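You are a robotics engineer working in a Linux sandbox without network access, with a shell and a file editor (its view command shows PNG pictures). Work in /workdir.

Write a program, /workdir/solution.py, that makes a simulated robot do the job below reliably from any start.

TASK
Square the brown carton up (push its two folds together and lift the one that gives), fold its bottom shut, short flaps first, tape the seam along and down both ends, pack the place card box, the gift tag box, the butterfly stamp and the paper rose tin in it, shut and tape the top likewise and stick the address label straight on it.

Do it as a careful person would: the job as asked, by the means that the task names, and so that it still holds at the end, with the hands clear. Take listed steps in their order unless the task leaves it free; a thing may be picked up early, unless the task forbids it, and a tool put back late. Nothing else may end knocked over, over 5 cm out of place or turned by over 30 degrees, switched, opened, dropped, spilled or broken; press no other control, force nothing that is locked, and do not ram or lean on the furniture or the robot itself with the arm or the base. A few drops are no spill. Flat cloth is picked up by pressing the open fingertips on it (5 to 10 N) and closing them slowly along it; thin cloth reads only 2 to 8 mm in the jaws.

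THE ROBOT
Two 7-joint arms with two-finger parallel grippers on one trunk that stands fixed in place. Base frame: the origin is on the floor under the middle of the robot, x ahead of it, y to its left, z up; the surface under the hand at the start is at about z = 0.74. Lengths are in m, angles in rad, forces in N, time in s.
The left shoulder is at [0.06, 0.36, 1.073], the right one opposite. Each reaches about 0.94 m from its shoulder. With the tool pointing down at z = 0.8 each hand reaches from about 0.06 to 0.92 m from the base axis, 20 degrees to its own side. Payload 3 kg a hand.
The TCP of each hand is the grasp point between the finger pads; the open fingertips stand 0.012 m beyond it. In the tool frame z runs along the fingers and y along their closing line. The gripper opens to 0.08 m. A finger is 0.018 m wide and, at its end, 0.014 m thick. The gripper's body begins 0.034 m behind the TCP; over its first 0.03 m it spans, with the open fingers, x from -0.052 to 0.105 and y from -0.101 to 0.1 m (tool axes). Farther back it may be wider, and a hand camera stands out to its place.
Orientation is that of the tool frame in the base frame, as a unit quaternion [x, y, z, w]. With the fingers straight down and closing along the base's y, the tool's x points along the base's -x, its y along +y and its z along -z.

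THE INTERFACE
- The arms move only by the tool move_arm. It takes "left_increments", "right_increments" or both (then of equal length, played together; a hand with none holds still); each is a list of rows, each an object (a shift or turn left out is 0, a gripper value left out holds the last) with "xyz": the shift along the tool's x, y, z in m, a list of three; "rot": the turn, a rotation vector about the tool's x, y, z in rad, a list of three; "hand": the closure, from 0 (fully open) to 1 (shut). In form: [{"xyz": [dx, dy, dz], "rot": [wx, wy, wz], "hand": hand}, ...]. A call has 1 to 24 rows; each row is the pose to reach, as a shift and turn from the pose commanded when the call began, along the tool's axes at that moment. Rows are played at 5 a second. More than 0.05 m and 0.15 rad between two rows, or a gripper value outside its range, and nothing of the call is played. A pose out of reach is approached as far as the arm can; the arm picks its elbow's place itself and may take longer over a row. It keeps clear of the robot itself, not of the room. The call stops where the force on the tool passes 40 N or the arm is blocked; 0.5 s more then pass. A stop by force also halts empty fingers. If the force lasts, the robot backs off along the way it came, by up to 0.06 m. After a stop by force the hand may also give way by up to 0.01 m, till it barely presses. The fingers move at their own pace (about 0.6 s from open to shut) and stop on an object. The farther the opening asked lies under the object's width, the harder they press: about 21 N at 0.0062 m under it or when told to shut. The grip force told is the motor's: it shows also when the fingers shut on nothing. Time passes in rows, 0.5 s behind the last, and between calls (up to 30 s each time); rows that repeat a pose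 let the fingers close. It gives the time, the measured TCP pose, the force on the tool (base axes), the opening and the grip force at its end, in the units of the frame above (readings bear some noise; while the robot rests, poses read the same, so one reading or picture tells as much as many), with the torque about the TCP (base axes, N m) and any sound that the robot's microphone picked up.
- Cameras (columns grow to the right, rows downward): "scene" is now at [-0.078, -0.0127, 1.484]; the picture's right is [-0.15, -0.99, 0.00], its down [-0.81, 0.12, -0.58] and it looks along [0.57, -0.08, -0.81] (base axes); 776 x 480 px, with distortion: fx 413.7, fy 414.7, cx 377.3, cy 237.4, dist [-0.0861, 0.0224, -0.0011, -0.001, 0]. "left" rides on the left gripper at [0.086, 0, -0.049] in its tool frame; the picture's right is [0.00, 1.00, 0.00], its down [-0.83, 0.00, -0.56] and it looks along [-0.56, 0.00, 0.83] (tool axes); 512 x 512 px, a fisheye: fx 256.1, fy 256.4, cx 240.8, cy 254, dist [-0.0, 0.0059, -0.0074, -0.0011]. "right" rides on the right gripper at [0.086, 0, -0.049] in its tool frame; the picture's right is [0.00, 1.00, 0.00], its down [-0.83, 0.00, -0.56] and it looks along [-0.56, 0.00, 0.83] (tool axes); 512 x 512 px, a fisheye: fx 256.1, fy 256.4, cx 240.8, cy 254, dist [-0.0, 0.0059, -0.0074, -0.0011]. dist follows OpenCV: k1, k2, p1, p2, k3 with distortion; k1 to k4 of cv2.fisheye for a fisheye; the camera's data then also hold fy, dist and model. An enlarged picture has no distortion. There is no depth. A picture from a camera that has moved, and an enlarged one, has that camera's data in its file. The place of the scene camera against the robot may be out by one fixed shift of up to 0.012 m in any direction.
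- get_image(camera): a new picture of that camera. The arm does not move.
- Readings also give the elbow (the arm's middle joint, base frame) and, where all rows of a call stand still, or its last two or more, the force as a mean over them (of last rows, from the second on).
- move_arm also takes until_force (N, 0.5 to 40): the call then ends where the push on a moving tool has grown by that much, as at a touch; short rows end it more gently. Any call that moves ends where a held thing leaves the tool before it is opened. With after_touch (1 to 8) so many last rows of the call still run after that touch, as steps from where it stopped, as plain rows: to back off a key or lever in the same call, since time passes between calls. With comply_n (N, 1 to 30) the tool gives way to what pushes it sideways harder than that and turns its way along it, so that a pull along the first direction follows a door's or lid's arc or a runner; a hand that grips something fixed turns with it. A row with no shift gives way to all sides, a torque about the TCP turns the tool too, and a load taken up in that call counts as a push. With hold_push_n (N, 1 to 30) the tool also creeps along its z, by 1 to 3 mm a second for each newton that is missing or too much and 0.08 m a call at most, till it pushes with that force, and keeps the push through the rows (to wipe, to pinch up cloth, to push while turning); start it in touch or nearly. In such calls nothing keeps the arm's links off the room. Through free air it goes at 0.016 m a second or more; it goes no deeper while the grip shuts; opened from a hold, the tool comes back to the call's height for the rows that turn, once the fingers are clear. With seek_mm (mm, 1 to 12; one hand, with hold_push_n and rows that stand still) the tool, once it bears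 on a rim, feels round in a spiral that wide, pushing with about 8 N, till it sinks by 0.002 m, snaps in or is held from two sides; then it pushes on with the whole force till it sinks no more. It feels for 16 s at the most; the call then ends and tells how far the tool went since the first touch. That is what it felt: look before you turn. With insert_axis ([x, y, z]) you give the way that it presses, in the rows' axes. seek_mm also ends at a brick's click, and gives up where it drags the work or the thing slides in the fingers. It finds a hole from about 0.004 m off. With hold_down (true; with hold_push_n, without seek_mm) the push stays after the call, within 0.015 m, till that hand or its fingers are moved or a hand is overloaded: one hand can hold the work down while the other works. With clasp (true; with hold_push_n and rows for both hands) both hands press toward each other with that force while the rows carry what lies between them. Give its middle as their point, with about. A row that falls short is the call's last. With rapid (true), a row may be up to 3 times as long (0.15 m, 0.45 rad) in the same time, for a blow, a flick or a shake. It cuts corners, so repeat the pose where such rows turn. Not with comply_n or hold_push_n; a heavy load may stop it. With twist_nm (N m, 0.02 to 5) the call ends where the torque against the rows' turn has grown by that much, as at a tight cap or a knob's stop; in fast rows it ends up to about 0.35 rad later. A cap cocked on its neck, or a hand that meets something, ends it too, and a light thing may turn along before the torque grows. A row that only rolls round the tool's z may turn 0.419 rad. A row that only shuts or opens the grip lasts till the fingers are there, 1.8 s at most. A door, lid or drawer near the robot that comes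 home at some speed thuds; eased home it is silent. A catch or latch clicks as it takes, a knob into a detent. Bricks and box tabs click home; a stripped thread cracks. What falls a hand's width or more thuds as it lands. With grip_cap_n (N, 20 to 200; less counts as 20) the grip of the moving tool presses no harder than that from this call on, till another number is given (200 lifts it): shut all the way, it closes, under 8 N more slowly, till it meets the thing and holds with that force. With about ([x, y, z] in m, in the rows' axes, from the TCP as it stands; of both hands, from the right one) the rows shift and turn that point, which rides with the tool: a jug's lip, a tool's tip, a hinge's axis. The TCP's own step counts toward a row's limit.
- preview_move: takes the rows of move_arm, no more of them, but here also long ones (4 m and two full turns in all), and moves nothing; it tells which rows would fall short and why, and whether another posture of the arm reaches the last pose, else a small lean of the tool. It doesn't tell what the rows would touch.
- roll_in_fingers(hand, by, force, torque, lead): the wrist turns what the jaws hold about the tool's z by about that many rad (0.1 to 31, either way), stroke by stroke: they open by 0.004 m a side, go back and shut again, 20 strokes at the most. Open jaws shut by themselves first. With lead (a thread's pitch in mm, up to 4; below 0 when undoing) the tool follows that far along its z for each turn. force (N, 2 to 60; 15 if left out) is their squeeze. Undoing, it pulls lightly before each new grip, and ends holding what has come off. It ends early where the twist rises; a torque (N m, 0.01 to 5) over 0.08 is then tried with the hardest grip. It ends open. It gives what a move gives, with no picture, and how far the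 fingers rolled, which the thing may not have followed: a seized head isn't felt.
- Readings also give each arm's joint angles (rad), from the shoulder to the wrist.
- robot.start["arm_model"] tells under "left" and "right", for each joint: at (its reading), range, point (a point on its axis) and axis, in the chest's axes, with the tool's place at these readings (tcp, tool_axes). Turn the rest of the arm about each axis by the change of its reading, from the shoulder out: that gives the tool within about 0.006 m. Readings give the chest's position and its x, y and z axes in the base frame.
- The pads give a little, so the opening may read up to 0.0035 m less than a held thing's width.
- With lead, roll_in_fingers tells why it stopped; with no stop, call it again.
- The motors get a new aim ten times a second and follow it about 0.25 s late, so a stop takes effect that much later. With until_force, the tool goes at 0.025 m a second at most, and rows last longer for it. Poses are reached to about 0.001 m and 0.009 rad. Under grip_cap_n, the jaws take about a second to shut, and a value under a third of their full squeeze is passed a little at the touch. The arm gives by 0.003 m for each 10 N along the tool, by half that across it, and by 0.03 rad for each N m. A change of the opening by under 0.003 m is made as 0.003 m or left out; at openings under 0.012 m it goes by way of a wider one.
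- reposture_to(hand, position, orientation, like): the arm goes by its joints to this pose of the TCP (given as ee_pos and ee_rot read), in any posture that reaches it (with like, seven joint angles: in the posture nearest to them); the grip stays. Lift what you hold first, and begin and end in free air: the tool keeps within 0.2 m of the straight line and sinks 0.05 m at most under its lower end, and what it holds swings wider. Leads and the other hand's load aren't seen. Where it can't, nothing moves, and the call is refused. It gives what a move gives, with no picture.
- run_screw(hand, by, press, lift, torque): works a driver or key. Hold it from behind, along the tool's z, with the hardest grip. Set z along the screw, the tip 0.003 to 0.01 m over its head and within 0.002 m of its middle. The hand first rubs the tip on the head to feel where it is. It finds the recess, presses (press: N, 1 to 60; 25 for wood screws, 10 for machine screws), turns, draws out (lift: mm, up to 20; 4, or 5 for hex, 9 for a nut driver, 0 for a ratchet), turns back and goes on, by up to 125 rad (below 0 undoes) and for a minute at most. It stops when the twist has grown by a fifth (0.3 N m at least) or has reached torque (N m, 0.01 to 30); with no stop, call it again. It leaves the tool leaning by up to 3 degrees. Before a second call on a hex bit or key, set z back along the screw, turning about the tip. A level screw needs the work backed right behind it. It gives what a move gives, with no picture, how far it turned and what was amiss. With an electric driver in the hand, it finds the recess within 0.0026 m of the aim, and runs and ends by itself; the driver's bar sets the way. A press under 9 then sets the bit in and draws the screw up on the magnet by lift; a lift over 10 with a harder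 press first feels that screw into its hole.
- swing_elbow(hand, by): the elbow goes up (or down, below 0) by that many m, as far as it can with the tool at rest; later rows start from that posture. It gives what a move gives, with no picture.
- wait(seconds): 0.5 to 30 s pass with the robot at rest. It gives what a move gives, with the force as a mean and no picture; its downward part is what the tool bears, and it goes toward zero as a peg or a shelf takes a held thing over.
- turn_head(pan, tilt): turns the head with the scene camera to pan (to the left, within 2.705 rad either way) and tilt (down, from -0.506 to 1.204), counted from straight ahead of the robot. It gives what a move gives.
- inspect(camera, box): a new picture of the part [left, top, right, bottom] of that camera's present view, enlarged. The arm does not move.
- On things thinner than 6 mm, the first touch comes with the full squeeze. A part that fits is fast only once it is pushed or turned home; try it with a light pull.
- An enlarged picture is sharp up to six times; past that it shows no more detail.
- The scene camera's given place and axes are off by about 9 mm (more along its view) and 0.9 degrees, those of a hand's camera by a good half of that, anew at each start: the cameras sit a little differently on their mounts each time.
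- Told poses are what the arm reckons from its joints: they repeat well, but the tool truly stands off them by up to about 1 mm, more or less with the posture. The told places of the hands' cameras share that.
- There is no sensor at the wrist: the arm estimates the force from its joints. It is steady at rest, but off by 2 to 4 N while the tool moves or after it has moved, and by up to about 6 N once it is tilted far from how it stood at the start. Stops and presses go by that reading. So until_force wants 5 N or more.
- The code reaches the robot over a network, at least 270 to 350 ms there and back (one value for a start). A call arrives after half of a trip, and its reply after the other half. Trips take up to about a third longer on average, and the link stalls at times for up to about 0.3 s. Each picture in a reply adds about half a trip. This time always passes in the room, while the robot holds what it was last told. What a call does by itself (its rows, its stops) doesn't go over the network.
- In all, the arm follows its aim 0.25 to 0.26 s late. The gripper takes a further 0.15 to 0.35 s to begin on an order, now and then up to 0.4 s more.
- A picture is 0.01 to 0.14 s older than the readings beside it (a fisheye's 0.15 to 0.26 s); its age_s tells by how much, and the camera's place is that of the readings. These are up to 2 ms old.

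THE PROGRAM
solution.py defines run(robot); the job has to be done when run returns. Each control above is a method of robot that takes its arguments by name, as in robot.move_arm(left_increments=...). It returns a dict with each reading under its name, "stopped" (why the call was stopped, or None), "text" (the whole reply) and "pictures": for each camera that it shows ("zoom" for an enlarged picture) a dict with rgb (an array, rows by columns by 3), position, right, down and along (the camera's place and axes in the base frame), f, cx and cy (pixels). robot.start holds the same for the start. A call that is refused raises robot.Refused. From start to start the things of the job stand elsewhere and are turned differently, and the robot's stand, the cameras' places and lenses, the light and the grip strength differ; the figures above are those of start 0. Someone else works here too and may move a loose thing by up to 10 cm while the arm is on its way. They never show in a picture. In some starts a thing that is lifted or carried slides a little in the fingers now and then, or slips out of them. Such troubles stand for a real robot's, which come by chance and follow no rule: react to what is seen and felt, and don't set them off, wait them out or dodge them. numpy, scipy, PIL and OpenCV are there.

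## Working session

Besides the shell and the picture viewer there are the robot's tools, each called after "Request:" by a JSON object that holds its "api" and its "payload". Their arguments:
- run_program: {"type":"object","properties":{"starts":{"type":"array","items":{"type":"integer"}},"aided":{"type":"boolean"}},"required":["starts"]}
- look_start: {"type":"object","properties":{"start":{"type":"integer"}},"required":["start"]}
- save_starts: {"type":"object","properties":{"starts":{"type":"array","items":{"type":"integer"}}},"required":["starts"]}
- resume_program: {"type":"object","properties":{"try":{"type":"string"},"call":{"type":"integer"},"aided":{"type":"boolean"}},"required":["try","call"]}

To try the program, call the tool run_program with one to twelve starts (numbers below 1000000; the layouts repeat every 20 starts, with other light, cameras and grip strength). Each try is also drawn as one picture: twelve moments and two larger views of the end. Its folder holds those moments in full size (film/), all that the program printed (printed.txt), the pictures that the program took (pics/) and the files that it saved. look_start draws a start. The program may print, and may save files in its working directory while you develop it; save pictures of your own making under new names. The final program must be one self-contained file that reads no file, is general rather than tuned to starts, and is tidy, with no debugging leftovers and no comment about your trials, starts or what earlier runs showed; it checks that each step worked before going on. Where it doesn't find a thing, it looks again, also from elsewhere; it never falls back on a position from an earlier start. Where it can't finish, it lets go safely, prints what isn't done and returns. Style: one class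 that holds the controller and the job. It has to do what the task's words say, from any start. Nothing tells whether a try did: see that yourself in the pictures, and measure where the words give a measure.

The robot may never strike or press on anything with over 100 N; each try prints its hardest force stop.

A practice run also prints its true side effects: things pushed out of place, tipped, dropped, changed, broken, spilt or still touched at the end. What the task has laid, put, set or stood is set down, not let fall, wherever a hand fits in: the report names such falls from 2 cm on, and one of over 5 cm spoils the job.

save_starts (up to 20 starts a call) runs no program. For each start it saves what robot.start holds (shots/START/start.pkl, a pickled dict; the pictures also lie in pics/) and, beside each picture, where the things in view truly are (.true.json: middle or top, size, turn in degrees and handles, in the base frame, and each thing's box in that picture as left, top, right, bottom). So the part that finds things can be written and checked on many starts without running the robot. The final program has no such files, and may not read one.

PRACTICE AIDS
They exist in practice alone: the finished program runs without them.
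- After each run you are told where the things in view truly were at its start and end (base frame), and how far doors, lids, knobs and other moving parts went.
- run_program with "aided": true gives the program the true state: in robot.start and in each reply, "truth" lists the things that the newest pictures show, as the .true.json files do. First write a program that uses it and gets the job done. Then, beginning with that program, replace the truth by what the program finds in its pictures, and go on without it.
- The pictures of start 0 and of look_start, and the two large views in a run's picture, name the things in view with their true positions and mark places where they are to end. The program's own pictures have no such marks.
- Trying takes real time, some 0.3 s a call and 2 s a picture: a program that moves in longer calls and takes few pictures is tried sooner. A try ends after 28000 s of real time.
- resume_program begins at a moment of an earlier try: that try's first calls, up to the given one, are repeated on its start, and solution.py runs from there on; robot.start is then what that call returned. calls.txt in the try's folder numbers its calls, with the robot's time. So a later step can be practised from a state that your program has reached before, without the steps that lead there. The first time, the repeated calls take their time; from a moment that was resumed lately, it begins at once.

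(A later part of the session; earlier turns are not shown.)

Request:
{"api": "run_program", "payload": {"starts": [260,261,262,263,264,265,266,267,268,269]}}

```text
start 260: the program ran to its end; ended at 1270 s after 575 calls; force stops 0; side effects: none; picture: runs/113_start260/film.png
truly, at the start (base frame, m): brown carton middle [0.365, 0.015, 0.742], turned -88.0 degrees; place card box middle [0.489, 0.374, 0.762], turned -8.0 degrees; brown carton inside top [0.32, 0.013, 0.818], turned -88.0 degrees; gift tag box middle [0.582, 0.364, 0.76], turned -8.0 degrees; butterfly stamp middle [0.471, 0.243, 0.759], turned -3.0 degrees; paper rose tin middle [0.564, 0.23, 0.762], turned -8.0 degrees; address label middle [0.439, -0.511, 0.815], turned -108.0 degrees; carton leaflet middle [0.714, -0.14, 0.873], turned -89.0 degrees; order board middle [0.527, 0.306, 0.743], turned -8.0 degrees; brown carton back top flap middle [0.458, -0.133, 0.751], turned to 0.0 degrees (shut 90.0, open 0.0); red parcel tape gun middle [0.403, -0.317, 0.769], turned 3.0 degrees; brown carton left top flap middle [0.448, 0.052, 0.748], turned to 0.0 degrees (shut 90.0, open 0.0); brown carton front top flap middle [0.453, 0.017, 0.742], turned to 0.0 degrees (shut 90.0, open 0.0); brown carton back wall middle [0.369, -0.135, 0.751], turned to 178.0 degrees (shut 90.0, open 0.0); brown carton left wall middle [0.363, 0.05, 0.748], turned to 2.0 degrees (shut 90.0, open 0.0); brown carton left bottom flap middle [0.279, 0.047, 0.748], turned to 0.0 degrees (shut 90.0, open 0.0)
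truly, at the end (base frame, m): brown carton middle [0.494, 0.01, 0.792], turned -107.0 degrees; paper rose tin middle [0.404, 0.034, 0.819], turned 154.0 degrees; address label middle [0.453, 0.019, 0.845], turned -17.0 degrees; label feeder middle [0.464, -0.519, 0.777], turned -108.0 degrees; order board middle [0.527, 0.306, 0.743], turned -8.0 degrees; red parcel tape gun middle [0.407, -0.329, 0.769], turned -4.0 degrees; carton leaflet middle [0.722, -0.137, 0.873], turned -87.0 degrees; brown carton left top flap middle [0.443, 0.1, 0.839], turned to 90.0 degrees (shut 90.0, open 0.0); brown carton left wall middle [0.453, 0.137, 0.792], turned to 87.7 degrees (shut 90.0, open 0.0)
truly, parts that move: brown carton back top flap turns from 90 (shut) to 0 (open) degrees: 0 at the start, -86.4 to 90.3 on the way, 90.1 at the end; brown carton left top flap turns from 90 (shut) to 0 (open) degrees: 0 at the start, 0 to 163.6 on the way, 90 at the end; brown carton front top flap turns from 90 (shut) to 0 (open) degrees: 0 at the start, -86.8 to 90.3 on the way, 90.3 at the end; brown carton back wall turns from 90 (shut) to 0 (open) degrees: 178 at the start, 45 to 178 on the way, 92.3 at the end; brown carton left wall turns from 90 (shut) to 0 (open) degrees: 2 at the start, 2 to 135 on the way, 87.7 at the end; brown carton left bottom flap turns from 90 (shut) to 0 (open) degrees: 0 at the start, 0 to 168 on the way, 89.7 at the end; brown carton right top flap turns from 90 (shut) to 0 (open) degrees: -0 at the start, -0 to 167.8 on the way, 90 at the end; brown carton right wall turns from 90 (shut) to 0 (open) degrees: 2 at the start, 2 to 135 on the way, 87.7 at the end
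The job is done.

start 261: the program ran to its end; ended at 1251 s after 562 calls; force stops 0; side effects: none; picture: runs/113_start261/film.png
truly, at the start (base frame, m): brown carton middle [0.48, 0.11, 0.742], turned -83.0 degrees; place card box middle [0.427, 0.485, 0.762], turned 32.0 degrees; brown carton inside top [0.436, 0.104, 0.818], turned -83.0 degrees; gift tag box middle [0.506, 0.536, 0.76], turned 32.0 degrees; butterfly stamp middle [0.497, 0.372, 0.759], turned 37.0 degrees; paper rose tin middle [0.577, 0.421, 0.762], turned 32.0 degrees; address label middle [0.504, -0.389, 0.815], turned -130.0 degrees; brown carton back wall middle [0.499, -0.039, 0.751], turned to 178.0 degrees (shut 90.0, open 0.0); brown carton back bottom flap middle [0.411, -0.05, 0.751], turned to 0.0 degrees (shut 90.0, open 0.0); brown carton back top flap middle [0.587, -0.028, 0.751], turned to 0.0 degrees (shut 90.0, open 0.0); order board middle [0.5, 0.456, 0.743], turned 32.0 degrees; red parcel tape gun middle [0.475, -0.219, 0.769], turned 0.0 degrees; brown carton front bottom flap middle [0.392, 0.099, 0.742], turned to 0.0 degrees (shut 90.0, open 0.0); brown carton left wall middle [0.476, 0.145, 0.748], turned to 2.0 degrees (shut 90.0, open 0.0); brown carton front top flap middle [0.568, 0.121, 0.742], turned to 0.0 degrees (shut 90.0, open 0.0); brown carton left bottom flap middle [0.391, 0.134, 0.748], turned to 0.0 degrees (shut 90.0, open 0.0)
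truly, at the end (base frame, m): brown carton middle [0.566, 0.12, 0.792], turned -108.0 degrees; paper rose tin middle [0.475, 0.142, 0.819], turned 178.0 degrees; address label middle [0.524, 0.131, 0.845], turned -19.0 degrees; label feeder middle [0.524, -0.406, 0.777], turned -130.0 degrees; brown carton left top flap middle [0.516, 0.21, 0.839], turned to 90.0 degrees (shut 90.0, open 0.0); brown carton left wall middle [0.526, 0.247, 0.792], turned to 87.5 degrees (shut 90.0, open 0.0); order board middle [0.5, 0.456, 0.743], turned 32.0 degrees; brown carton front top flap middle [0.529, 0.132, 0.843], turned to 90.3 degrees (shut 90.0, open 0.0); red parcel tape gun middle [0.476, -0.222, 0.769], turned -1.0 degrees; brown carton back top flap middle [0.454, 0.15, 0.843], turned to 90.1 degrees (shut 90.0, open 0.0); brown carton back wall middle [0.418, 0.161, 0.792], turned to 92.5 degrees (shut 90.0, open 0.0); brown carton right top flap middle [0.468, 0.071, 0.839], turned to 90.0 degrees (shut 90.0, open 0.0); brown carton front bottom flap middle [0.529, 0.132, 0.742], turned to 90.0 degrees (shut 90.0, open 0.0); brown carton back bottom flap middle [0.454, 0.15, 0.742], turned to 90.0 degrees (shut 90.0, open 0.0)
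truly, parts that move: brown carton back wall turns from 90 (shut) to 0 (open) degrees: 178 at the start, 45.9 to 178 on the way, 92.5 at the end; brown carton back bottom flap turns from 90 (shut) to 0 (open) degrees: 0 at the start, 0 to 90.3 on the way, 90 at the end; brown carton back top flap turns from 90 (shut) to 0 (open) degrees: 0 at the start, -87.5 to 90.3 on the way, 90.1 at the end; brown carton front bottom flap turns from 90 (shut) to 0 (open) degrees: 0 at the start, 0 to 90.3 on the way, 90 at the end; brown carton left wall turns from 90 (shut) to 0 (open) degrees: 2 at the start, 2 to 134.1 on the way, 87.5 at the end; brown carton front top flap turns from 90 (shut) to 0 (open) degrees: 0 at the start, -86.1 to 90.3 on the way, 90.3 at the end; brown carton left bottom flap turns from 90 (shut) to 0 (open) degrees: 0 at the start, 0 to 169.2 on the way, 89.7 at the end; brown carton left top flap turns from 90 (shut) to 0 (open) degrees: 0 at the start, 0 to 168.4 on the way, 90 at the end
Trouble: the paper rose tin slipped out of the left hand.
The job is done.

start 262: the program ran to its end; ended at 1203 s after 568 calls; force stops 0; side effects: none; picture: runs/113_start262/film.png
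truly, at the start (base frame, m): brown carton middle [0.574, 0.091, 0.742], turned -74.0 degrees; place card box middle [0.564, 0.461, 0.762], turned -24.0 degrees; brown carton inside top [0.531, 0.078, 0.818], turned -74.0 degrees; gift tag box middle [0.652, 0.426, 0.76], turned -24.0 degrees; butterfly stamp middle [0.511, 0.341, 0.759], turned -19.0 degrees; paper rose tin middle [0.597, 0.303, 0.762], turned -24.0 degrees; address label middle [0.543, -0.468, 0.815], turned -89.0 degrees; order board middle [0.582, 0.386, 0.743], turned -24.0 degrees; brown carton back bottom flap middle [0.53, -0.078, 0.751], turned to 0.0 degrees (shut 90.0, open 0.0); brown carton front bottom flap middle [0.489, 0.066, 0.742], turned to 0.0 degrees (shut 90.0, open 0.0); brown carton left bottom flap middle [0.483, 0.101, 0.748], turned to 0.0 degrees (shut 90.0, open 0.0); brown carton back wall middle [0.616, -0.053, 0.751], turned to 178.0 degrees (shut 90.0, open 0.0); brown carton left wall middle [0.565, 0.124, 0.748], turned to 2.0 degrees (shut 90.0, open 0.0); brown carton left top flap middle [0.646, 0.148, 0.748], turned to 0.0 degrees (shut 90.0, open 0.0); red parcel tape gun middle [0.572, -0.292, 0.769], turned -2.0 degrees; brown carton back top flap middle [0.701, -0.029, 0.751], turned to 0.0 degrees (shut 90.0, open 0.0)
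truly, at the end (base frame, m): brown carton middle [0.621, 0.055, 0.792], turned -109.0 degrees; paper rose tin middle [0.533, 0.081, 0.82], turned 122.0 degrees; address label middle [0.581, 0.067, 0.845], turned -20.0 degrees; label feeder middle [0.568, -0.468, 0.777], turned -89.0 degrees; red parcel tape gun middle [0.573, -0.283, 0.769], turned -5.0 degrees; order board middle [0.582, 0.386, 0.743], turned -24.0 degrees; brown carton left top flap middle [0.574, 0.146, 0.839], turned to 90.0 degrees (shut 90.0, open 0.0); brown carton left wall middle [0.584, 0.183, 0.792], turned to 87.5 degrees (shut 90.0, open 0.0); brown carton back top flap middle [0.51, 0.087, 0.843], turned to 90.1 degrees (shut 90.0, open 0.0); brown carton front top flap middle [0.585, 0.068, 0.843], turned to 90.3 degrees (shut 90.0, open 0.0); brown carton back wall middle [0.474, 0.1, 0.793], turned to 92.5 degrees (shut 90.0, open 0.0)
truly, parts that move: brown carton back bottom flap turns from 90 (shut) to 0 (open) degrees: 0 at the start, 0 to 90.3 on the way, 89.9 at the end; brown carton front bottom flap turns from 90 (shut) to 0 (open) degrees: 0 at the start, 0 to 90.3 on the way, 89.9 at the end; brown carton left bottom flap turns from 90 (shut) to 0 (open) degrees: 0 at the start, 0 to 171.6 on the way, 89.7 at the end; brown carton back wall turns from 90 (shut) to 0 (open) degrees: 178 at the start, 46.3 to 178 on the way, 92.5 at the end; brown carton left wall turns from 90 (shut) to 0 (open) degrees: 2 at the start, 2 to 133.7 on the way, 87.5 at the end; brown carton left top flap turns from 90 (shut) to 0 (open) degrees: 0 at the start, 0 to 167.5 on the way, 90 at the end; brown carton back top flap turns from 90 (shut) to 0 (open) degrees: 0 at the start, -87.8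 to 90.3 on the way, 90.1 at the end; brown carton front top flap turns from 90 (shut) to 0 (open) degrees: 0 at the start, -86.1 to 90.3 on the way, 90.3 at the end
The job is done.

start 263: the program ran to its end; ended at 1195 s after 547 calls; force stops 0; side effects: none; picture: runs/113_start263/film.png
truly, at the start (base frame, m): brown carton middle [0.606, 0.066, 0.742], turned -86.0 degrees; place card box middle [0.649, 0.363, 0.762], turned 68.0 degrees; brown carton inside top [0.562, 0.063, 0.818], turned -86.0 degrees; gift tag box middle [0.681, 0.451, 0.76], turned 68.0 degrees; butterfly stamp middle [0.771, 0.313, 0.759], turned 73.0 degrees; paper rose tin middle [0.807, 0.4, 0.762], turned 68.0 degrees; address label middle [0.58, -0.53, 0.815], turned -54.0 degrees; brown carton back bottom flap middle [0.528, -0.09, 0.751], turned to 0.0 degrees (shut 90.0, open 0.0); brown carton back wall middle [0.616, -0.084, 0.751], turned to 178.0 degrees (shut 90.0, open 0.0); brown carton back top flap middle [0.705, -0.078, 0.751], turned to 0.0 degrees (shut 90.0, open 0.0); red parcel tape gun middle [0.657, -0.337, 0.769], turned 0.0 degrees; brown carton front bottom flap middle [0.518, 0.06, 0.742], turned to 0.0 degrees (shut 90.0, open 0.0); order board middle [0.724, 0.383, 0.743], turned 68.0 degrees; brown carton left bottom flap middle [0.519, 0.095, 0.748], turned to 0.0 degrees (shut 90.0, open 0.0); brown carton left wall middle [0.604, 0.101, 0.748], turned to 2.0 degrees (shut 90.0, open 0.0); brown carton front top flap middle [0.695, 0.072, 0.742], turned to 0.0 degrees (shut 90.0, open 0.0)
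truly, at the end (base frame, m): brown carton middle [0.638, 0.027, 0.792], turned -109.0 degrees; paper rose tin middle [0.549, 0.053, 0.82], turned -56.0 degrees; address label middle [0.597, 0.04, 0.845], turned -19.0 degrees; label feeder middle [0.6, -0.515, 0.777], turned -55.0 degrees; red parcel tape gun middle [0.657, -0.307, 0.769], turned -1.0 degrees; order board middle [0.724, 0.383, 0.743], turned 68.0 degrees; brown carton left top flap middle [0.59, 0.118, 0.839], turned to 89.9 degrees (shut 90.0, open 0.0); brown carton left wall middle [0.6, 0.155, 0.792], turned to 87.5 degrees (shut 90.0, open 0.0); brown carton back top flap middle [0.527, 0.058, 0.843], turned to 90.1 degrees (shut 90.0, open 0.0); brown carton front top flap middle [0.602, 0.039, 0.843], turned to 90.2 degrees (shut 90.0, open 0.0); brown carton back wall middle [0.491, 0.071, 0.793], turned to 92.5 degrees (shut 90.0, open 0.0)
truly, parts that move: brown carton back bottom flap turns from 90 (shut) to 0 (open) degrees: 0 at the start, 0 to 90.3 on the way, 89.9 at the end; brown carton back wall turns from 90 (shut) to 0 (open) degrees: 178 at the start, 45.8 to 178 on the way, 92.5 at the end; brown carton back top flap turns from 90 (shut) to 0 (open) degrees: 0 at the start, -87 to 90.3 on the way, 90.1 at the end; brown carton front bottom flap turns from 90 (shut) to 0 (open) degrees: 0 at the start, 0 to 90.3 on the way, 90 at the end; brown carton left bottom flap turns from 90 (shut) to 0 (open) degrees: 0 at the start, 0 to 165.1 on the way, 89.7 at the end; brown carton left wall turns from 90 (shut) to 0 (open) degrees: 2 at the start, 2 to 134.2 on the way, 87.5 at the end; brown carton front top flap turns from 90 (shut) to 0 (open) degrees: 0 at the start, -87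 to 90.3 on the way, 90.2 at the end; brown carton right wall turns from 90 (shut) to 0 (open) degrees: 2 at the start, 2 to 89.5 on the way, 87.5 at the end
The job is done.

start 264: the program ran to its end; ended at 1215 s after 530 calls; force stops 0; side effects: none; picture: runs/113_start264/film.png
truly, at the start (base frame, m): brown carton middle [0.508, 0.091, 0.742], turned -71.0 degrees; place card box middle [0.56, 0.461, 0.762], turned 29.0 degrees; brown carton inside top [0.465, 0.077, 0.818], turned -71.0 degrees; gift tag box middle [0.641, 0.509, 0.76], turned 29.0 degrees; butterfly stamp middle [0.623, 0.346, 0.759], turned 34.0 degrees; paper rose tin middle [0.706, 0.391, 0.762], turned 29.0 degrees; address label middle [0.627, -0.475, 0.815], turned -59.0 degrees; red parcel tape gun middle [0.582, -0.285, 0.769], turned 5.0 degrees; brown carton back top flap middle [0.64, -0.022, 0.751], turned to 0.0 degrees (shut 90.0, open 0.0); brown carton back wall middle [0.556, -0.05, 0.751], turned to 178.0 degrees (shut 90.0, open 0.0); carton leaflet middle [0.896, -0.073, 0.873], turned -79.0 degrees; brown carton back bottom flap middle [0.472, -0.079, 0.751], turned to 0.0 degrees (shut 90.0, open 0.0); order board middle [0.631, 0.43, 0.743], turned 29.0 degrees; brown carton front top flap middle [0.592, 0.12, 0.742], turned to 0.0 degrees (shut 90.0, open 0.0); brown carton left top flap middle [0.577, 0.152, 0.748], turned to 0.0 degrees (shut 90.0, open 0.0); brown carton left wall middle [0.496, 0.125, 0.748], turned to 2.0 degrees (shut 90.0, open 0.0)
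truly, at the end (base frame, m): brown carton middle [0.593, 0.08, 0.792], turned -107.0 degrees; paper rose tin middle [0.506, 0.102, 0.819], turned -153.0 degrees; address label middle [0.553, 0.093, 0.845], turned -17.0 degrees; label feeder middle [0.649, -0.462, 0.777], turned -59.0 degrees; red parcel tape gun middle [0.58, -0.298, 0.769], turned 4.0 degrees; brown carton left top flap middle [0.542, 0.17, 0.839], turned to 90.0 degrees (shut 90.0, open 0.0); order board middle [0.631, 0.43, 0.743], turned 29.0 degrees; brown carton left wall middle [0.552, 0.207, 0.792], turned to 87.5 degrees (shut 90.0, open 0.0); brown carton front top flap middle [0.557, 0.091, 0.843], turned to 90.3 degrees (shut 90.0, open 0.0); brown carton back top flap middle [0.481, 0.108, 0.843], turned to 90.2 degrees (shut 90.0, open 0.0); brown carton back wall middle [0.445, 0.119, 0.793], turned to 92.5 degrees (shut 90.0, open 0.0)
truly, parts that move: brown carton back top flap turns from 90 (shut) to 0 (open) degrees: 0 at the start, -86.8 to 90.3 on the way, 90.2 at the end; brown carton back wall turns from 90 (shut) to 0 (open) degrees: 178 at the start, 45.4 to 178 on the way, 92.5 at the end; brown carton back bottom flap turns from 90 (shut) to 0 (open) degrees: 0 at the start, 0 to 90.3 on the way, 89.9 at the end; brown carton front top flap turns from 90 (shut) to 0 (open) degrees: 0 at the start, -86.9 to 90.3 on the way, 90.3 at the end; brown carton left top flap turns from 90 (shut) to 0 (open) degrees: 0 at the start, 0 to 166.9 on the way, 90 at the end; brown carton left wall turns from 90 (shut) to 0 (open) degrees: 2 at the start, 2 to 134.6 on the way, 87.5 at the end; brown carton right bottom flap turns from 90 (shut) to 0 (open) degrees: -0 at the start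, -0 to 163.9 on the way, 89.8 at the end; brown carton right wall turns from 90 (shut) to 0 (open) degrees: 2 at the start, 2 to 89.9 on the way, 87.5 at the end
The job is done.

start 265: the program ran to its end; ended at 1205 s after 545 calls; force stops 0; side effects: none; picture: runs/113_start265/film.png
truly, at the start (base frame, m): brown carton middle [0.494, 0.221, 0.742], turned -97.0 degrees; place card box middle [0.544, 0.445, 0.762], turned -170.0 degrees; brown carton inside top [0.449, 0.227, 0.818], turned -97.0 degrees; gift tag box middle [0.452, 0.427, 0.76], turned -170.0 degrees; butterfly stamp middle [0.522, 0.576, 0.759], turned -165.0 degrees; paper rose tin middle [0.429, 0.56, 0.762], turned -170.0 degrees; address label middle [0.433, -0.347, 0.815], turned -128.0 degrees; order board middle [0.488, 0.499, 0.743], turned -170.0 degrees; brown carton back top flap middle [0.564, 0.062, 0.751], turned to 0.0 degrees (shut 90.0, open 0.0); brown carton left bottom flap middle [0.413, 0.266, 0.748], turned to 0.0 degrees (shut 90.0, open 0.0); brown carton left wall middle [0.498, 0.256, 0.748], turned to 2.0 degrees (shut 90.0, open 0.0); brown carton back wall middle [0.476, 0.073, 0.751], turned to 178.0 degrees (shut 90.0, open 0.0); red parcel tape gun middle [0.504, -0.174, 0.769], turned 10.0 degrees; carton leaflet middle [0.797, 0.157, 0.873], turned -86.0 degrees; brown carton front bottom flap middle [0.405, 0.232, 0.742], turned to 0.0 degrees (shut 90.0, open 0.0); brown carton left top flap middle [0.582, 0.246, 0.748], turned to 0.0 degrees (shut 90.0, open 0.0)
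truly, at the end (base frame, m): brown carton middle [0.566, 0.138, 0.792], turned -108.0 degrees; address label middle [0.528, 0.148, 0.845], turned 163.0 degrees; brown carton left top flap middle [0.517, 0.229, 0.839], turned to 90.1 degrees (shut 90.0, open 0.0); brown carton left wall middle [0.527, 0.266, 0.792], turned to 87.5 degrees (shut 90.0, open 0.0); label feeder middle [0.454, -0.364, 0.777], turned -127.0 degrees; brown carton front top flap middle [0.53, 0.15, 0.843], turned to 90.3 degrees (shut 90.0, open 0.0); brown carton back top flap middle [0.455, 0.169, 0.843], turned to 90.1 degrees (shut 90.0, open 0.0); order board middle [0.488, 0.499, 0.743], turned -170.0 degrees; red parcel tape gun middle [0.508, -0.177, 0.769], turned 8.0 degrees; carton leaflet middle [0.797, 0.157, 0.873], turned -86.0 degrees; brown carton back wall middle [0.418, 0.181, 0.792], turned to 92.5 degrees (shut 90.0, open 0.0); brown carton right top flap middle [0.468, 0.09, 0.839], turned to 90.0 degrees (shut 90.0, open 0.0); tea towel middle [0.745, -0.636, 0.756], its own corners [[0.72, -0.563, 0.741], [0.617, -0.659, 0.741], [0.862, -0.689, 0.744], [0.793, -0.521, 0.742]], 28% lying open; brown carton back bottom flap middle [0.455, 0.169, 0.742], turned to 90.0 degrees (shut 90.0, open 0.0)
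truly, parts that move: brown carton back top flap turns from 90 (shut) to 0 (open) degrees: 0 at the start, -87 to 90.3 on the way, 90.1 at the end; brown carton left bottom flap turns from 90 (shut) to 0 (open) degrees: 0 at the start, 0 to 166 on the way, 89.7 at the end; brown carton left wall turns from 90 (shut) to 0 (open) degrees: 2 at the start, 2 to 134.3 on the way, 87.5 at the end; brown carton back wall turns from 90 (shut) to 0 (open) degrees: 178 at the start, 45.7 to 178 on the way, 92.5 at the end; brown carton front bottom flap turns from 90 (shut) to 0 (open) degrees: 0 at the start, -1.5 to 90.3 on the way, 90 at the end; brown carton left top flap turns from 90 (shut) to 0 (open) degrees: 0 at the start, 0 to 169.6 on the way, 90.1 at the end; brown carton back bottom flap turns from 90 (shut) to 0 (open) degrees: 0 at the start, -1.4 to 90.3 on the way, 90 at the end; brown carton front top flap turns from 90 (shut) to 0 (open) degrees: 0 at the start, -86.6 to 90.3 on the way, 90.3 at the end
The job is done.

start 266: the program ran to its end; ended at 1170 s after 537 calls; force stops 0; side effects: none; picture: runs/113_start266/film.png
truly, at the start (base frame, m): brown carton middle [0.59, 0.062, 0.742], turned -88.0 degrees; place card box middle [0.641, 0.423, 0.762], turned -14.0 degrees; brown carton inside top [0.545, 0.06, 0.818], turned -88.0 degrees; gift tag box middle [0.733, 0.404, 0.76], turned -14.0 degrees; butterfly stamp middle [0.61, 0.295, 0.759], turned -9.0 degrees; paper rose tin middle [0.701, 0.273, 0.762], turned -14.0 degrees; address label middle [0.587, -0.504, 0.815], turned -124.0 degrees; brown carton back wall middle [0.594, -0.088, 0.751], turned to 178.0 degrees (shut 90.0, open 0.0); brown carton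 back top flap middle [0.683, -0.086, 0.751], turned to 0.0 degrees (shut 90.0, open 0.0); brown carton back bottom flap middle [0.505, -0.091, 0.751], turned to 0.0 degrees (shut 90.0, open 0.0); brown carton right bottom flap middle [0.51, -0.126, 0.744], turned to -0.0 degrees (shut 90.0, open 0.0); brown carton front top flap middle [0.679, 0.064, 0.742], turned to 0.0 degrees (shut 90.0, open 0.0); red parcel tape gun middle [0.623, -0.334, 0.769], turned -1.0 degrees; brown carton left wall middle [0.589, 0.097, 0.748], turned to 2.0 degrees (shut 90.0, open 0.0); brown carton front bottom flap middle [0.501, 0.059, 0.742], turned to 0.0 degrees (shut 90.0, open 0.0); brown carton left top flap middle [0.674, 0.099, 0.748], turned to 0.0 degrees (shut 90.0, open 0.0)
truly, at the end (base frame, m): brown carton middle [0.646, 0.026, 0.792], turned -107.0 degrees; paper rose tin middle [0.558, 0.047, 0.82], turned 164.0 degrees; address label middle [0.605, 0.034, 0.845], turned -17.0 degrees; label feeder middle [0.608, -0.519, 0.777], turned -124.0 degrees; red parcel tape gun middle [0.624, -0.297, 0.769], turned 0.0 degrees; order board middle [0.672, 0.352, 0.743], turned -14.0 degrees; brown carton left top flap middle [0.595, 0.116, 0.839], turned to 90.0 degrees (shut 90.0, open 0.0); brown carton left wall middle [0.605, 0.153, 0.792], turned to 87.6 degrees (shut 90.0, open 0.0); brown carton back top flap middle [0.534, 0.054, 0.843], turned to 90.1 degrees (shut 90.0, open 0.0); brown carton front top flap middle [0.609, 0.037, 0.843], turned to 90.3 degrees (shut 90.0, open 0.0); brown carton right wall middle [0.538, -0.061, 0.792], turned to 87.6 degrees (shut 90.0, open 0.0); brown carton right top flap middle [0.548, -0.024, 0.839], turned to 90.0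 degrees (shut 90.0, open 0.0)
truly, parts that move: brown carton back wall turns from 90 (shut) to 0 (open) degrees: 178 at the start, 45.2 to 178 on the way, 92.4 at the end; brown carton back top flap turns from 90 (shut) to 0 (open) degrees: 0 at the start, -86.6 to 90.3 on the way, 90.1 at the end; brown carton back bottom flap turns from 90 (shut) to 0 (open) degrees: 0 at the start, 0 to 90.3 on the way, 89.9 at the end; brown carton right bottom flap turns from 90 (shut) to 0 (open) degrees: -0 at the start, -0 to 162.9 on the way, 89.7 at the end; brown carton front top flap turns from 90 (shut) to 0 (open) degrees: 0 at the start, -86.8 to 90.3 on the way, 90.3 at the end; brown carton left wall turns from 90 (shut) to 0 (open) degrees: 2 at the start, 2 to 134.8 on the way, 87.6 at the end; brown carton front bottom flap turns from 90 (shut) to 0 (open) degrees: 0 at the start, 0 to 90.3 on the way, 90 at the end; brown carton left top flap turns from 90 (shut) to 0 (open) degrees: 0 at the start, 0 to 169.2 on the way, 90 at the end
The job is done.

start 267: the program ran to its end; ended at 1222 s after 538 calls; force stops 0; side effects: none; picture: runs/113_start267/film.png
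truly, at the start (base frame, m): brown carton middle [0.51, 0.07, 0.742], turned -90.0 degrees; place card box middle [0.523, 0.368, 0.762], turned 101.0 degrees; brown carton inside top [0.465, 0.07, 0.818], turned -90.0 degrees; gift tag box middle [0.502, 0.46, 0.76], turned 101.0 degrees; butterfly stamp middle [0.653, 0.394, 0.759], turned 106.0 degrees; paper rose tin middle [0.634, 0.486, 0.762], turned 101.0 degrees; address label middle [0.544, -0.435, 0.815], turned -90.0 degrees; brown carton back wall middle [0.51, -0.08, 0.751], turned to 178.0 degrees (shut 90.0, open 0.0); brown carton back top flap middle [0.599, -0.08, 0.751], turned to 0.0 degrees (shut 90.0, open 0.0); brown carton left wall middle [0.51, 0.105, 0.748], turned to 2.0 degrees (shut 90.0, open 0.0); brown carton back bottom flap middle [0.421, -0.08, 0.751], turned to 0.0 degrees (shut 90.0, open 0.0); brown carton front top flap middle [0.599, 0.07, 0.742], turned to 0.0 degrees (shut 90.0, open 0.0); brown carton left top flap middle [0.595, 0.105, 0.748], turned to 0.0 degrees (shut 90.0, open 0.0); brown carton front bottom flap middle [0.421, 0.07, 0.742], turned to 0.0 degrees (shut 90.0, open 0.0); brown carton left bottom flap middle [0.425, 0.105, 0.748], turned to 0.0 degrees (shut 90.0, open 0.0); order board middle [0.575, 0.426, 0.743], turned 101.0 degrees
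truly, at the end (base frame, m): brown carton middle [0.585, 0.114, 0.792], turned -107.0 degrees; paper rose tin middle [0.492, 0.136, 0.82], turned -81.0 degrees; address label middle [0.548, 0.129, 0.845], turned -17.0 degrees; label feeder middle [0.57, -0.435, 0.777], turned -90.0 degrees; brown carton left top flap middle [0.534, 0.204, 0.839], turned to 90.0 degrees (shut 90.0, open 0.0); brown carton left wall middle [0.544, 0.24, 0.792], turned to 87.8 degrees (shut 90.0, open 0.0); order board middle [0.575, 0.426, 0.743], turned 101.0 degrees; red parcel tape gun middle [0.513, -0.251, 0.769], turned 2.0 degrees; brown carton front top flap middle [0.549, 0.125, 0.843], turned to 90.3 degrees (shut 90.0, open 0.0); brown carton back top flap middle [0.473, 0.142, 0.843], turned to 90.2 degrees (shut 90.0, open 0.0); brown carton back wall middle [0.437, 0.153, 0.793], turned to 92.2 degrees (shut 90.0, open 0.0); brown carton right top flap middle [0.488, 0.063, 0.838], turned to 92.3 degrees (shut 90.0, open 0.0); brown carton back bottom flap middle [0.473, 0.142, 0.742], turned to 89.9 degrees (shut 90.0, open 0.0)
truly, parts that move: brown carton back wall turns from 90 (shut) to 0 (open) degrees: 178 at the start, 46.1 to 178 on the way, 92.2 at the end; brown carton back top flap turns from 90 (shut) to 0 (open) degrees: 0 at the start, -87.9 to 90.4 on the way, 90.2 at the end; brown carton left wall turns from 90 (shut) to 0 (open) degrees: 2 at the start, 2 to 133.9 on the way, 87.8 at the end; brown carton back bottom flap turns from 90 (shut) to 0 (open) degrees: 0 at the start, 0 to 90.3 on the way, 89.9 at the end; brown carton front top flap turns from 90 (shut) to 0 (open) degrees: 0 at the start, -85.6 to 90.3 on the way, 90.3 at the end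; brown carton left top flap turns from 90 (shut) to 0 (open) degrees: 0 at the start, 0 to 162.5 on the way, 90 at the end; brown carton front bottom flap turns from 90 (shut) to 0 (open) degrees: 0 at the start, 0 to 90.3 on the way, 89.9 at the end; brown carton left bottom flap turns from 90 (shut) to 0 (open) degrees: 0 at the start, 0 to 172 on the way, 89.7 at the end
The job is done.

start 268: the program ran to its end; ended at 1207 s after 532 calls; force stops 0; side effects: none; picture: runs/113_start268/film.png
truly, at the start (base frame, m): place card box middle [0.566, 0.493, 0.762], turned -17.0 degrees; brown carton inside top [0.545, 0.115, 0.818], turned -121.0 degrees; gift tag box middle [0.657, 0.468, 0.76], turned -17.0 degrees; butterfly stamp middle [0.528, 0.367, 0.759], turned -12.0 degrees; paper rose tin middle [0.618, 0.339, 0.762], turned -17.0 degrees; address label middle [0.521, -0.468, 0.815], turned -83.0 degrees; brown carton back wall middle [0.506, -0.037, 0.751], turned to 178.0 degrees (shut 90.0, open 0.0); brown carton back bottom flap middle [0.43, 0.009, 0.751], turned to 0.0 degrees (shut 90.0, open 0.0); brown carton right bottom flap middle [0.415, -0.023, 0.744], turned to -0.0 degrees (shut 90.0, open 0.0); brown carton back top flap middle [0.583, -0.082, 0.751], turned to 0.0 degrees (shut 90.0, open 0.0); order board middle [0.593, 0.42, 0.743], turned -17.0 degrees; red parcel tape gun middle [0.567, -0.263, 0.769], turned 7.0 degrees; brown carton front bottom flap middle [0.507, 0.138, 0.742], turned to 0.0 degrees (shut 90.0, open 0.0); brown carton front top flap middle [0.659, 0.047, 0.742], turned to 0.0 degrees (shut 90.0, open 0.0); brown carton left wall middle [0.601, 0.122, 0.748], turned to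 2.0 degrees (shut 90.0, open 0.0); brown carton left bottom flap middle [0.528, 0.166, 0.748], turned to 0.0 degrees (shut 90.0, open 0.0)
truly, at the end (base frame, m): brown carton middle [0.598, 0.07, 0.792], turned -107.0 degrees; paper rose tin middle [0.509, 0.093, 0.819], turned 161.0 degrees; address label middle [0.562, 0.082, 0.845], turned -17.0 degrees; label feeder middle [0.546, -0.465, 0.777], turned -83.0 degrees; order board middle [0.593, 0.42, 0.743], turned -17.0 degrees; red parcel tape gun middle [0.569, -0.269, 0.769], turned 6.0 degrees; brown carton left top flap middle [0.546, 0.161, 0.839], turned to 90.0 degrees (shut 90.0, open 0.0); brown carton left wall middle [0.557, 0.198, 0.792], turned to 88.6 degrees (shut 90.0, open 0.0); brown carton back top flap middle [0.486, 0.101, 0.843], turned to 90.1 degrees (shut 90.0, open 0.0); brown carton front top flap middle [0.561, 0.081, 0.843], turned to 90.3 degrees (shut 90.0, open 0.0); brown carton back wall middle [0.45, 0.112, 0.793], turned to 91.4 degrees (shut 90.0, open 0.0)
truly, parts that move: brown carton back wall turns from 90 (shut) to 0 (open) degrees: 178 at the start, 45.7 to 178 on the way, 91.4 at the end; brown carton back bottom flap turns from 90 (shut) to 0 (open) degrees: 0 at the start, 0 to 90.4 on the way, 90 at the end; brown carton right bottom flap turns from 90 (shut) to 0 (open) degrees: -0 at the start, -0 to 160.7 on the way, 89.7 at the end; brown carton back top flap turns from 90 (shut) to 0 (open) degrees: 0 at the start, -85.7 to 90.3 on the way, 90.1 at the end; brown carton front bottom flap turns from 90 (shut) to 0 (open) degrees: 0 at the start, 0 to 90.4 on the way, 90 at the end; brown carton front top flap turns from 90 (shut) to 0 (open) degrees: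 0 at the start, -86.6 to 90.3 on the way, 90.3 at the end; brown carton left wall turns from 90 (shut) to 0 (open) degrees: 2 at the start, 2 to 134.3 on the way, 88.6 at the end; brown carton left bottom flap turns from 90 (shut) to 0 (open) degrees: 0 at the start, 0 to 172 on the way, 89.7 at the end
The job is done.

start 269: the program ran to its end; ended at 1267 s after 580 calls; force stops 1, the hardest at 40 N; side effects: none; picture: runs/113_start269/film.png
truly, at the start (base frame, m): brown carton middle [0.539, 0.087, 0.742], turned -99.0 degrees; place card box middle [0.575, 0.316, 0.762], turned 173.0 degrees; brown carton inside top [0.495, 0.094, 0.818], turned -99.0 degrees; gift tag box middle [0.482, 0.324, 0.76], turned 173.0 degrees; butterfly stamp middle [0.591, 0.447, 0.759], turned 178.0 degrees; paper rose tin middle [0.498, 0.458, 0.762], turned 173.0 degrees; address label middle [0.521, -0.459, 0.815], turned -68.0 degrees; order board middle [0.536, 0.383, 0.743], turned 173.0 degrees; brown carton back wall middle [0.515, -0.061, 0.751], turned to 178.0 degrees (shut 90.0, open 0.0); brown carton back bottom flap middle [0.427, -0.047, 0.751], turned to 0.0 degrees (shut 90.0, open 0.0); brown carton back top flap middle [0.603, -0.076, 0.751], turned to 0.0 degrees (shut 90.0, open 0.0); brown carton left bottom flap middle [0.461, 0.135, 0.748], turned to 0.0 degrees (shut 90.0, open 0.0); brown carton front bottom flap middle [0.451, 0.101, 0.742], turned to 0.0 degrees (shut 90.0, open 0.0); brown carton left wall middle [0.545, 0.121, 0.748], turned to 2.0 degrees (shut 90.0, open 0.0); brown carton front top flap middle [0.627, 0.072, 0.742], turned to 0.0 degrees (shut 90.0, open 0.0); brown carton left top flap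 middle [0.629, 0.108, 0.748], turned to 0.0 degrees (shut 90.0, open 0.0)
truly, at the end (base frame, m): brown carton middle [0.604, 0.076, 0.792], turned -108.0 degrees; paper rose tin middle [0.511, 0.099, 0.819], turned -10.0 degrees; address label middle [0.567, 0.089, 0.845], turned -18.0 degrees; label feeder middle [0.545, -0.449, 0.777], turned -68.0 degrees; brown carton left top flap middle [0.554, 0.166, 0.839], turned to 90.0 degrees (shut 90.0, open 0.0); red parcel tape gun middle [0.536, -0.275, 0.769], turned 2.0 degrees; order board middle [0.536, 0.383, 0.743], turned 173.0 degrees; brown carton left wall middle [0.564, 0.203, 0.792], turned to 87.5 degrees (shut 90.0, open 0.0); brown carton back top flap middle [0.492, 0.105, 0.843], turned to 90.1 degrees (shut 90.0, open 0.0); brown carton front top flap middle [0.568, 0.088, 0.843], turned to 90.3 degrees (shut 90.0, open 0.0); brown carton back wall middle [0.456, 0.117, 0.792], turned to 92.5 degrees (shut 90.0, open 0.0); carton leaflet middle [0.795, 0.106, 0.873], turned -99.0 degrees
truly, parts that move: brown carton back wall turns from 90 (shut) to 0 (open) degrees: 178 at the start, 47.2 to 178 on the way, 92.5 at the end; brown carton back bottom flap turns from 90 (shut) to 0 (open) degrees: 0 at the start, 0 to 90.3 on the way, 90 at the end; brown carton back top flap turns from 90 (shut) to 0 (open) degrees: 0 at the start, -88.7 to 90.4 on the way, 90.1 at the end; brown carton left bottom flap turns from 90 (shut) to 0 (open) degrees: 0 at the start, 0 to 172 on the way, 89.7 at the end; brown carton front bottom flap turns from 90 (shut) to 0 (open) degrees: 0 at the start, 0 to 90.3 on the way, 90 at the end; brown carton left wall turns from 90 (shut) to 0 (open) degrees: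 2 at the start, 2 to 132.8 on the way, 87.5 at the end; brown carton front top flap turns from 90 (shut) to 0 (open) degrees: 0 at the start, -86.7 to 90.3 on the way, 90.3 at the end; brown carton left top flap turns from 90 (shut) to 0 (open) degrees: 0 at the start, 0 to 166.7 on the way, 90 at the end
Trouble: stopped in row 3 (left hand): the force on the tool passed its limit at 40 N (the readings are from after the stop); the commanded pose is now the measured one.
The job is done.
```

```bash
cd /workdir; cat tools/sheet.py; python3 tools/sheet.py 113; grep -n -i "stopped" runs/113_start269/calls.txt | head; ls runs/113_start269; cat runs/113_start269/printed.txt
```

```text
"""sheet.py RUN : per try, the four taped halves, the packed carton and the end."""
import sys,glob,json,numpy as np
from PIL import Image, ImageDraw
runs=sorted(glob.glob('/workdir/runs/%s_*'%sys.argv[1])); W,H=212,190
def tiles(d):
    taped=[]; zooms=sorted(glob.glob(d+'/pics/*_zoom.png'))
    for f in sorted(glob.glob(d+'/pics/*_right.json')):
        j=json.load(open(f)); j=j.get('camera',j); z=j['position'][2]
        if abs(j['right'][0])>0.9 and (abs(z-1.069)<0.006 or abs(z-0.995)<0.006): taped.append(f[:-4]+'png')
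    num=lambda f:int(f.split('/')[-1][:3])
    good=[f for k,f in enumerate(taped) if k and num(f)-num(taped[k-1])>25 and (k+1==len(taped) or num(taped[k+1])-num(f)>25) and k%2==1] if len(taped)==8 else None
    if good is None or len(good)!=4:
        good=[f for k,f in enumerate(taped) if k+1==len(taped) or sum(num(f)<num(z)<num(taped[k+1]) for z in zooms)>=5 and not any(num(f)<num(r)<num(taped[k+1]) for r in glob.glob(d+'/pics/*_right.png'))]
    out=[Image.open(f).convert('RGB').crop((70,40,420,354)) for f in good[:4]]
    lefts=[num(f) for f in glob.glob(d+'/pics/*_left.png') if num(f)<num(taped[-1])]
    after=[z for z in zooms if num(z)>max(lefts)]
    for f in (after[1],zooms[-1]):
        i=Image.open(f).convert('RGB'); w,h=i.size; out.append(i.crop((w*.27,h*.27,w*.73,h*.83)))
    return out
for part in range(0,len(runs),5):
    M=Image.new('RGB',(W*6,H*len(runs[part:part+5])))
    for r,d in enumerate(runs[part:part+5]):
        for c,i in enumerate(tiles(d)): M.paste(i.resize((W,H),Image.LANCZOS),(c*W,r*H))
        ImageDraw.Draw(M).text((3,r*H+3),d.split('start')[-1],fill=(255,0,255))
    M.save('/workdir/sheet%d.png'%(part//5))
calls.txt
film
film.png
pics
printed.txt
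solution.py
Trouble: stopped in row 3 (left hand): the force on the tool passed its limit at 40 N (the readings are from after the stop); the commanded pose is now the measured one.
The job is done.
```

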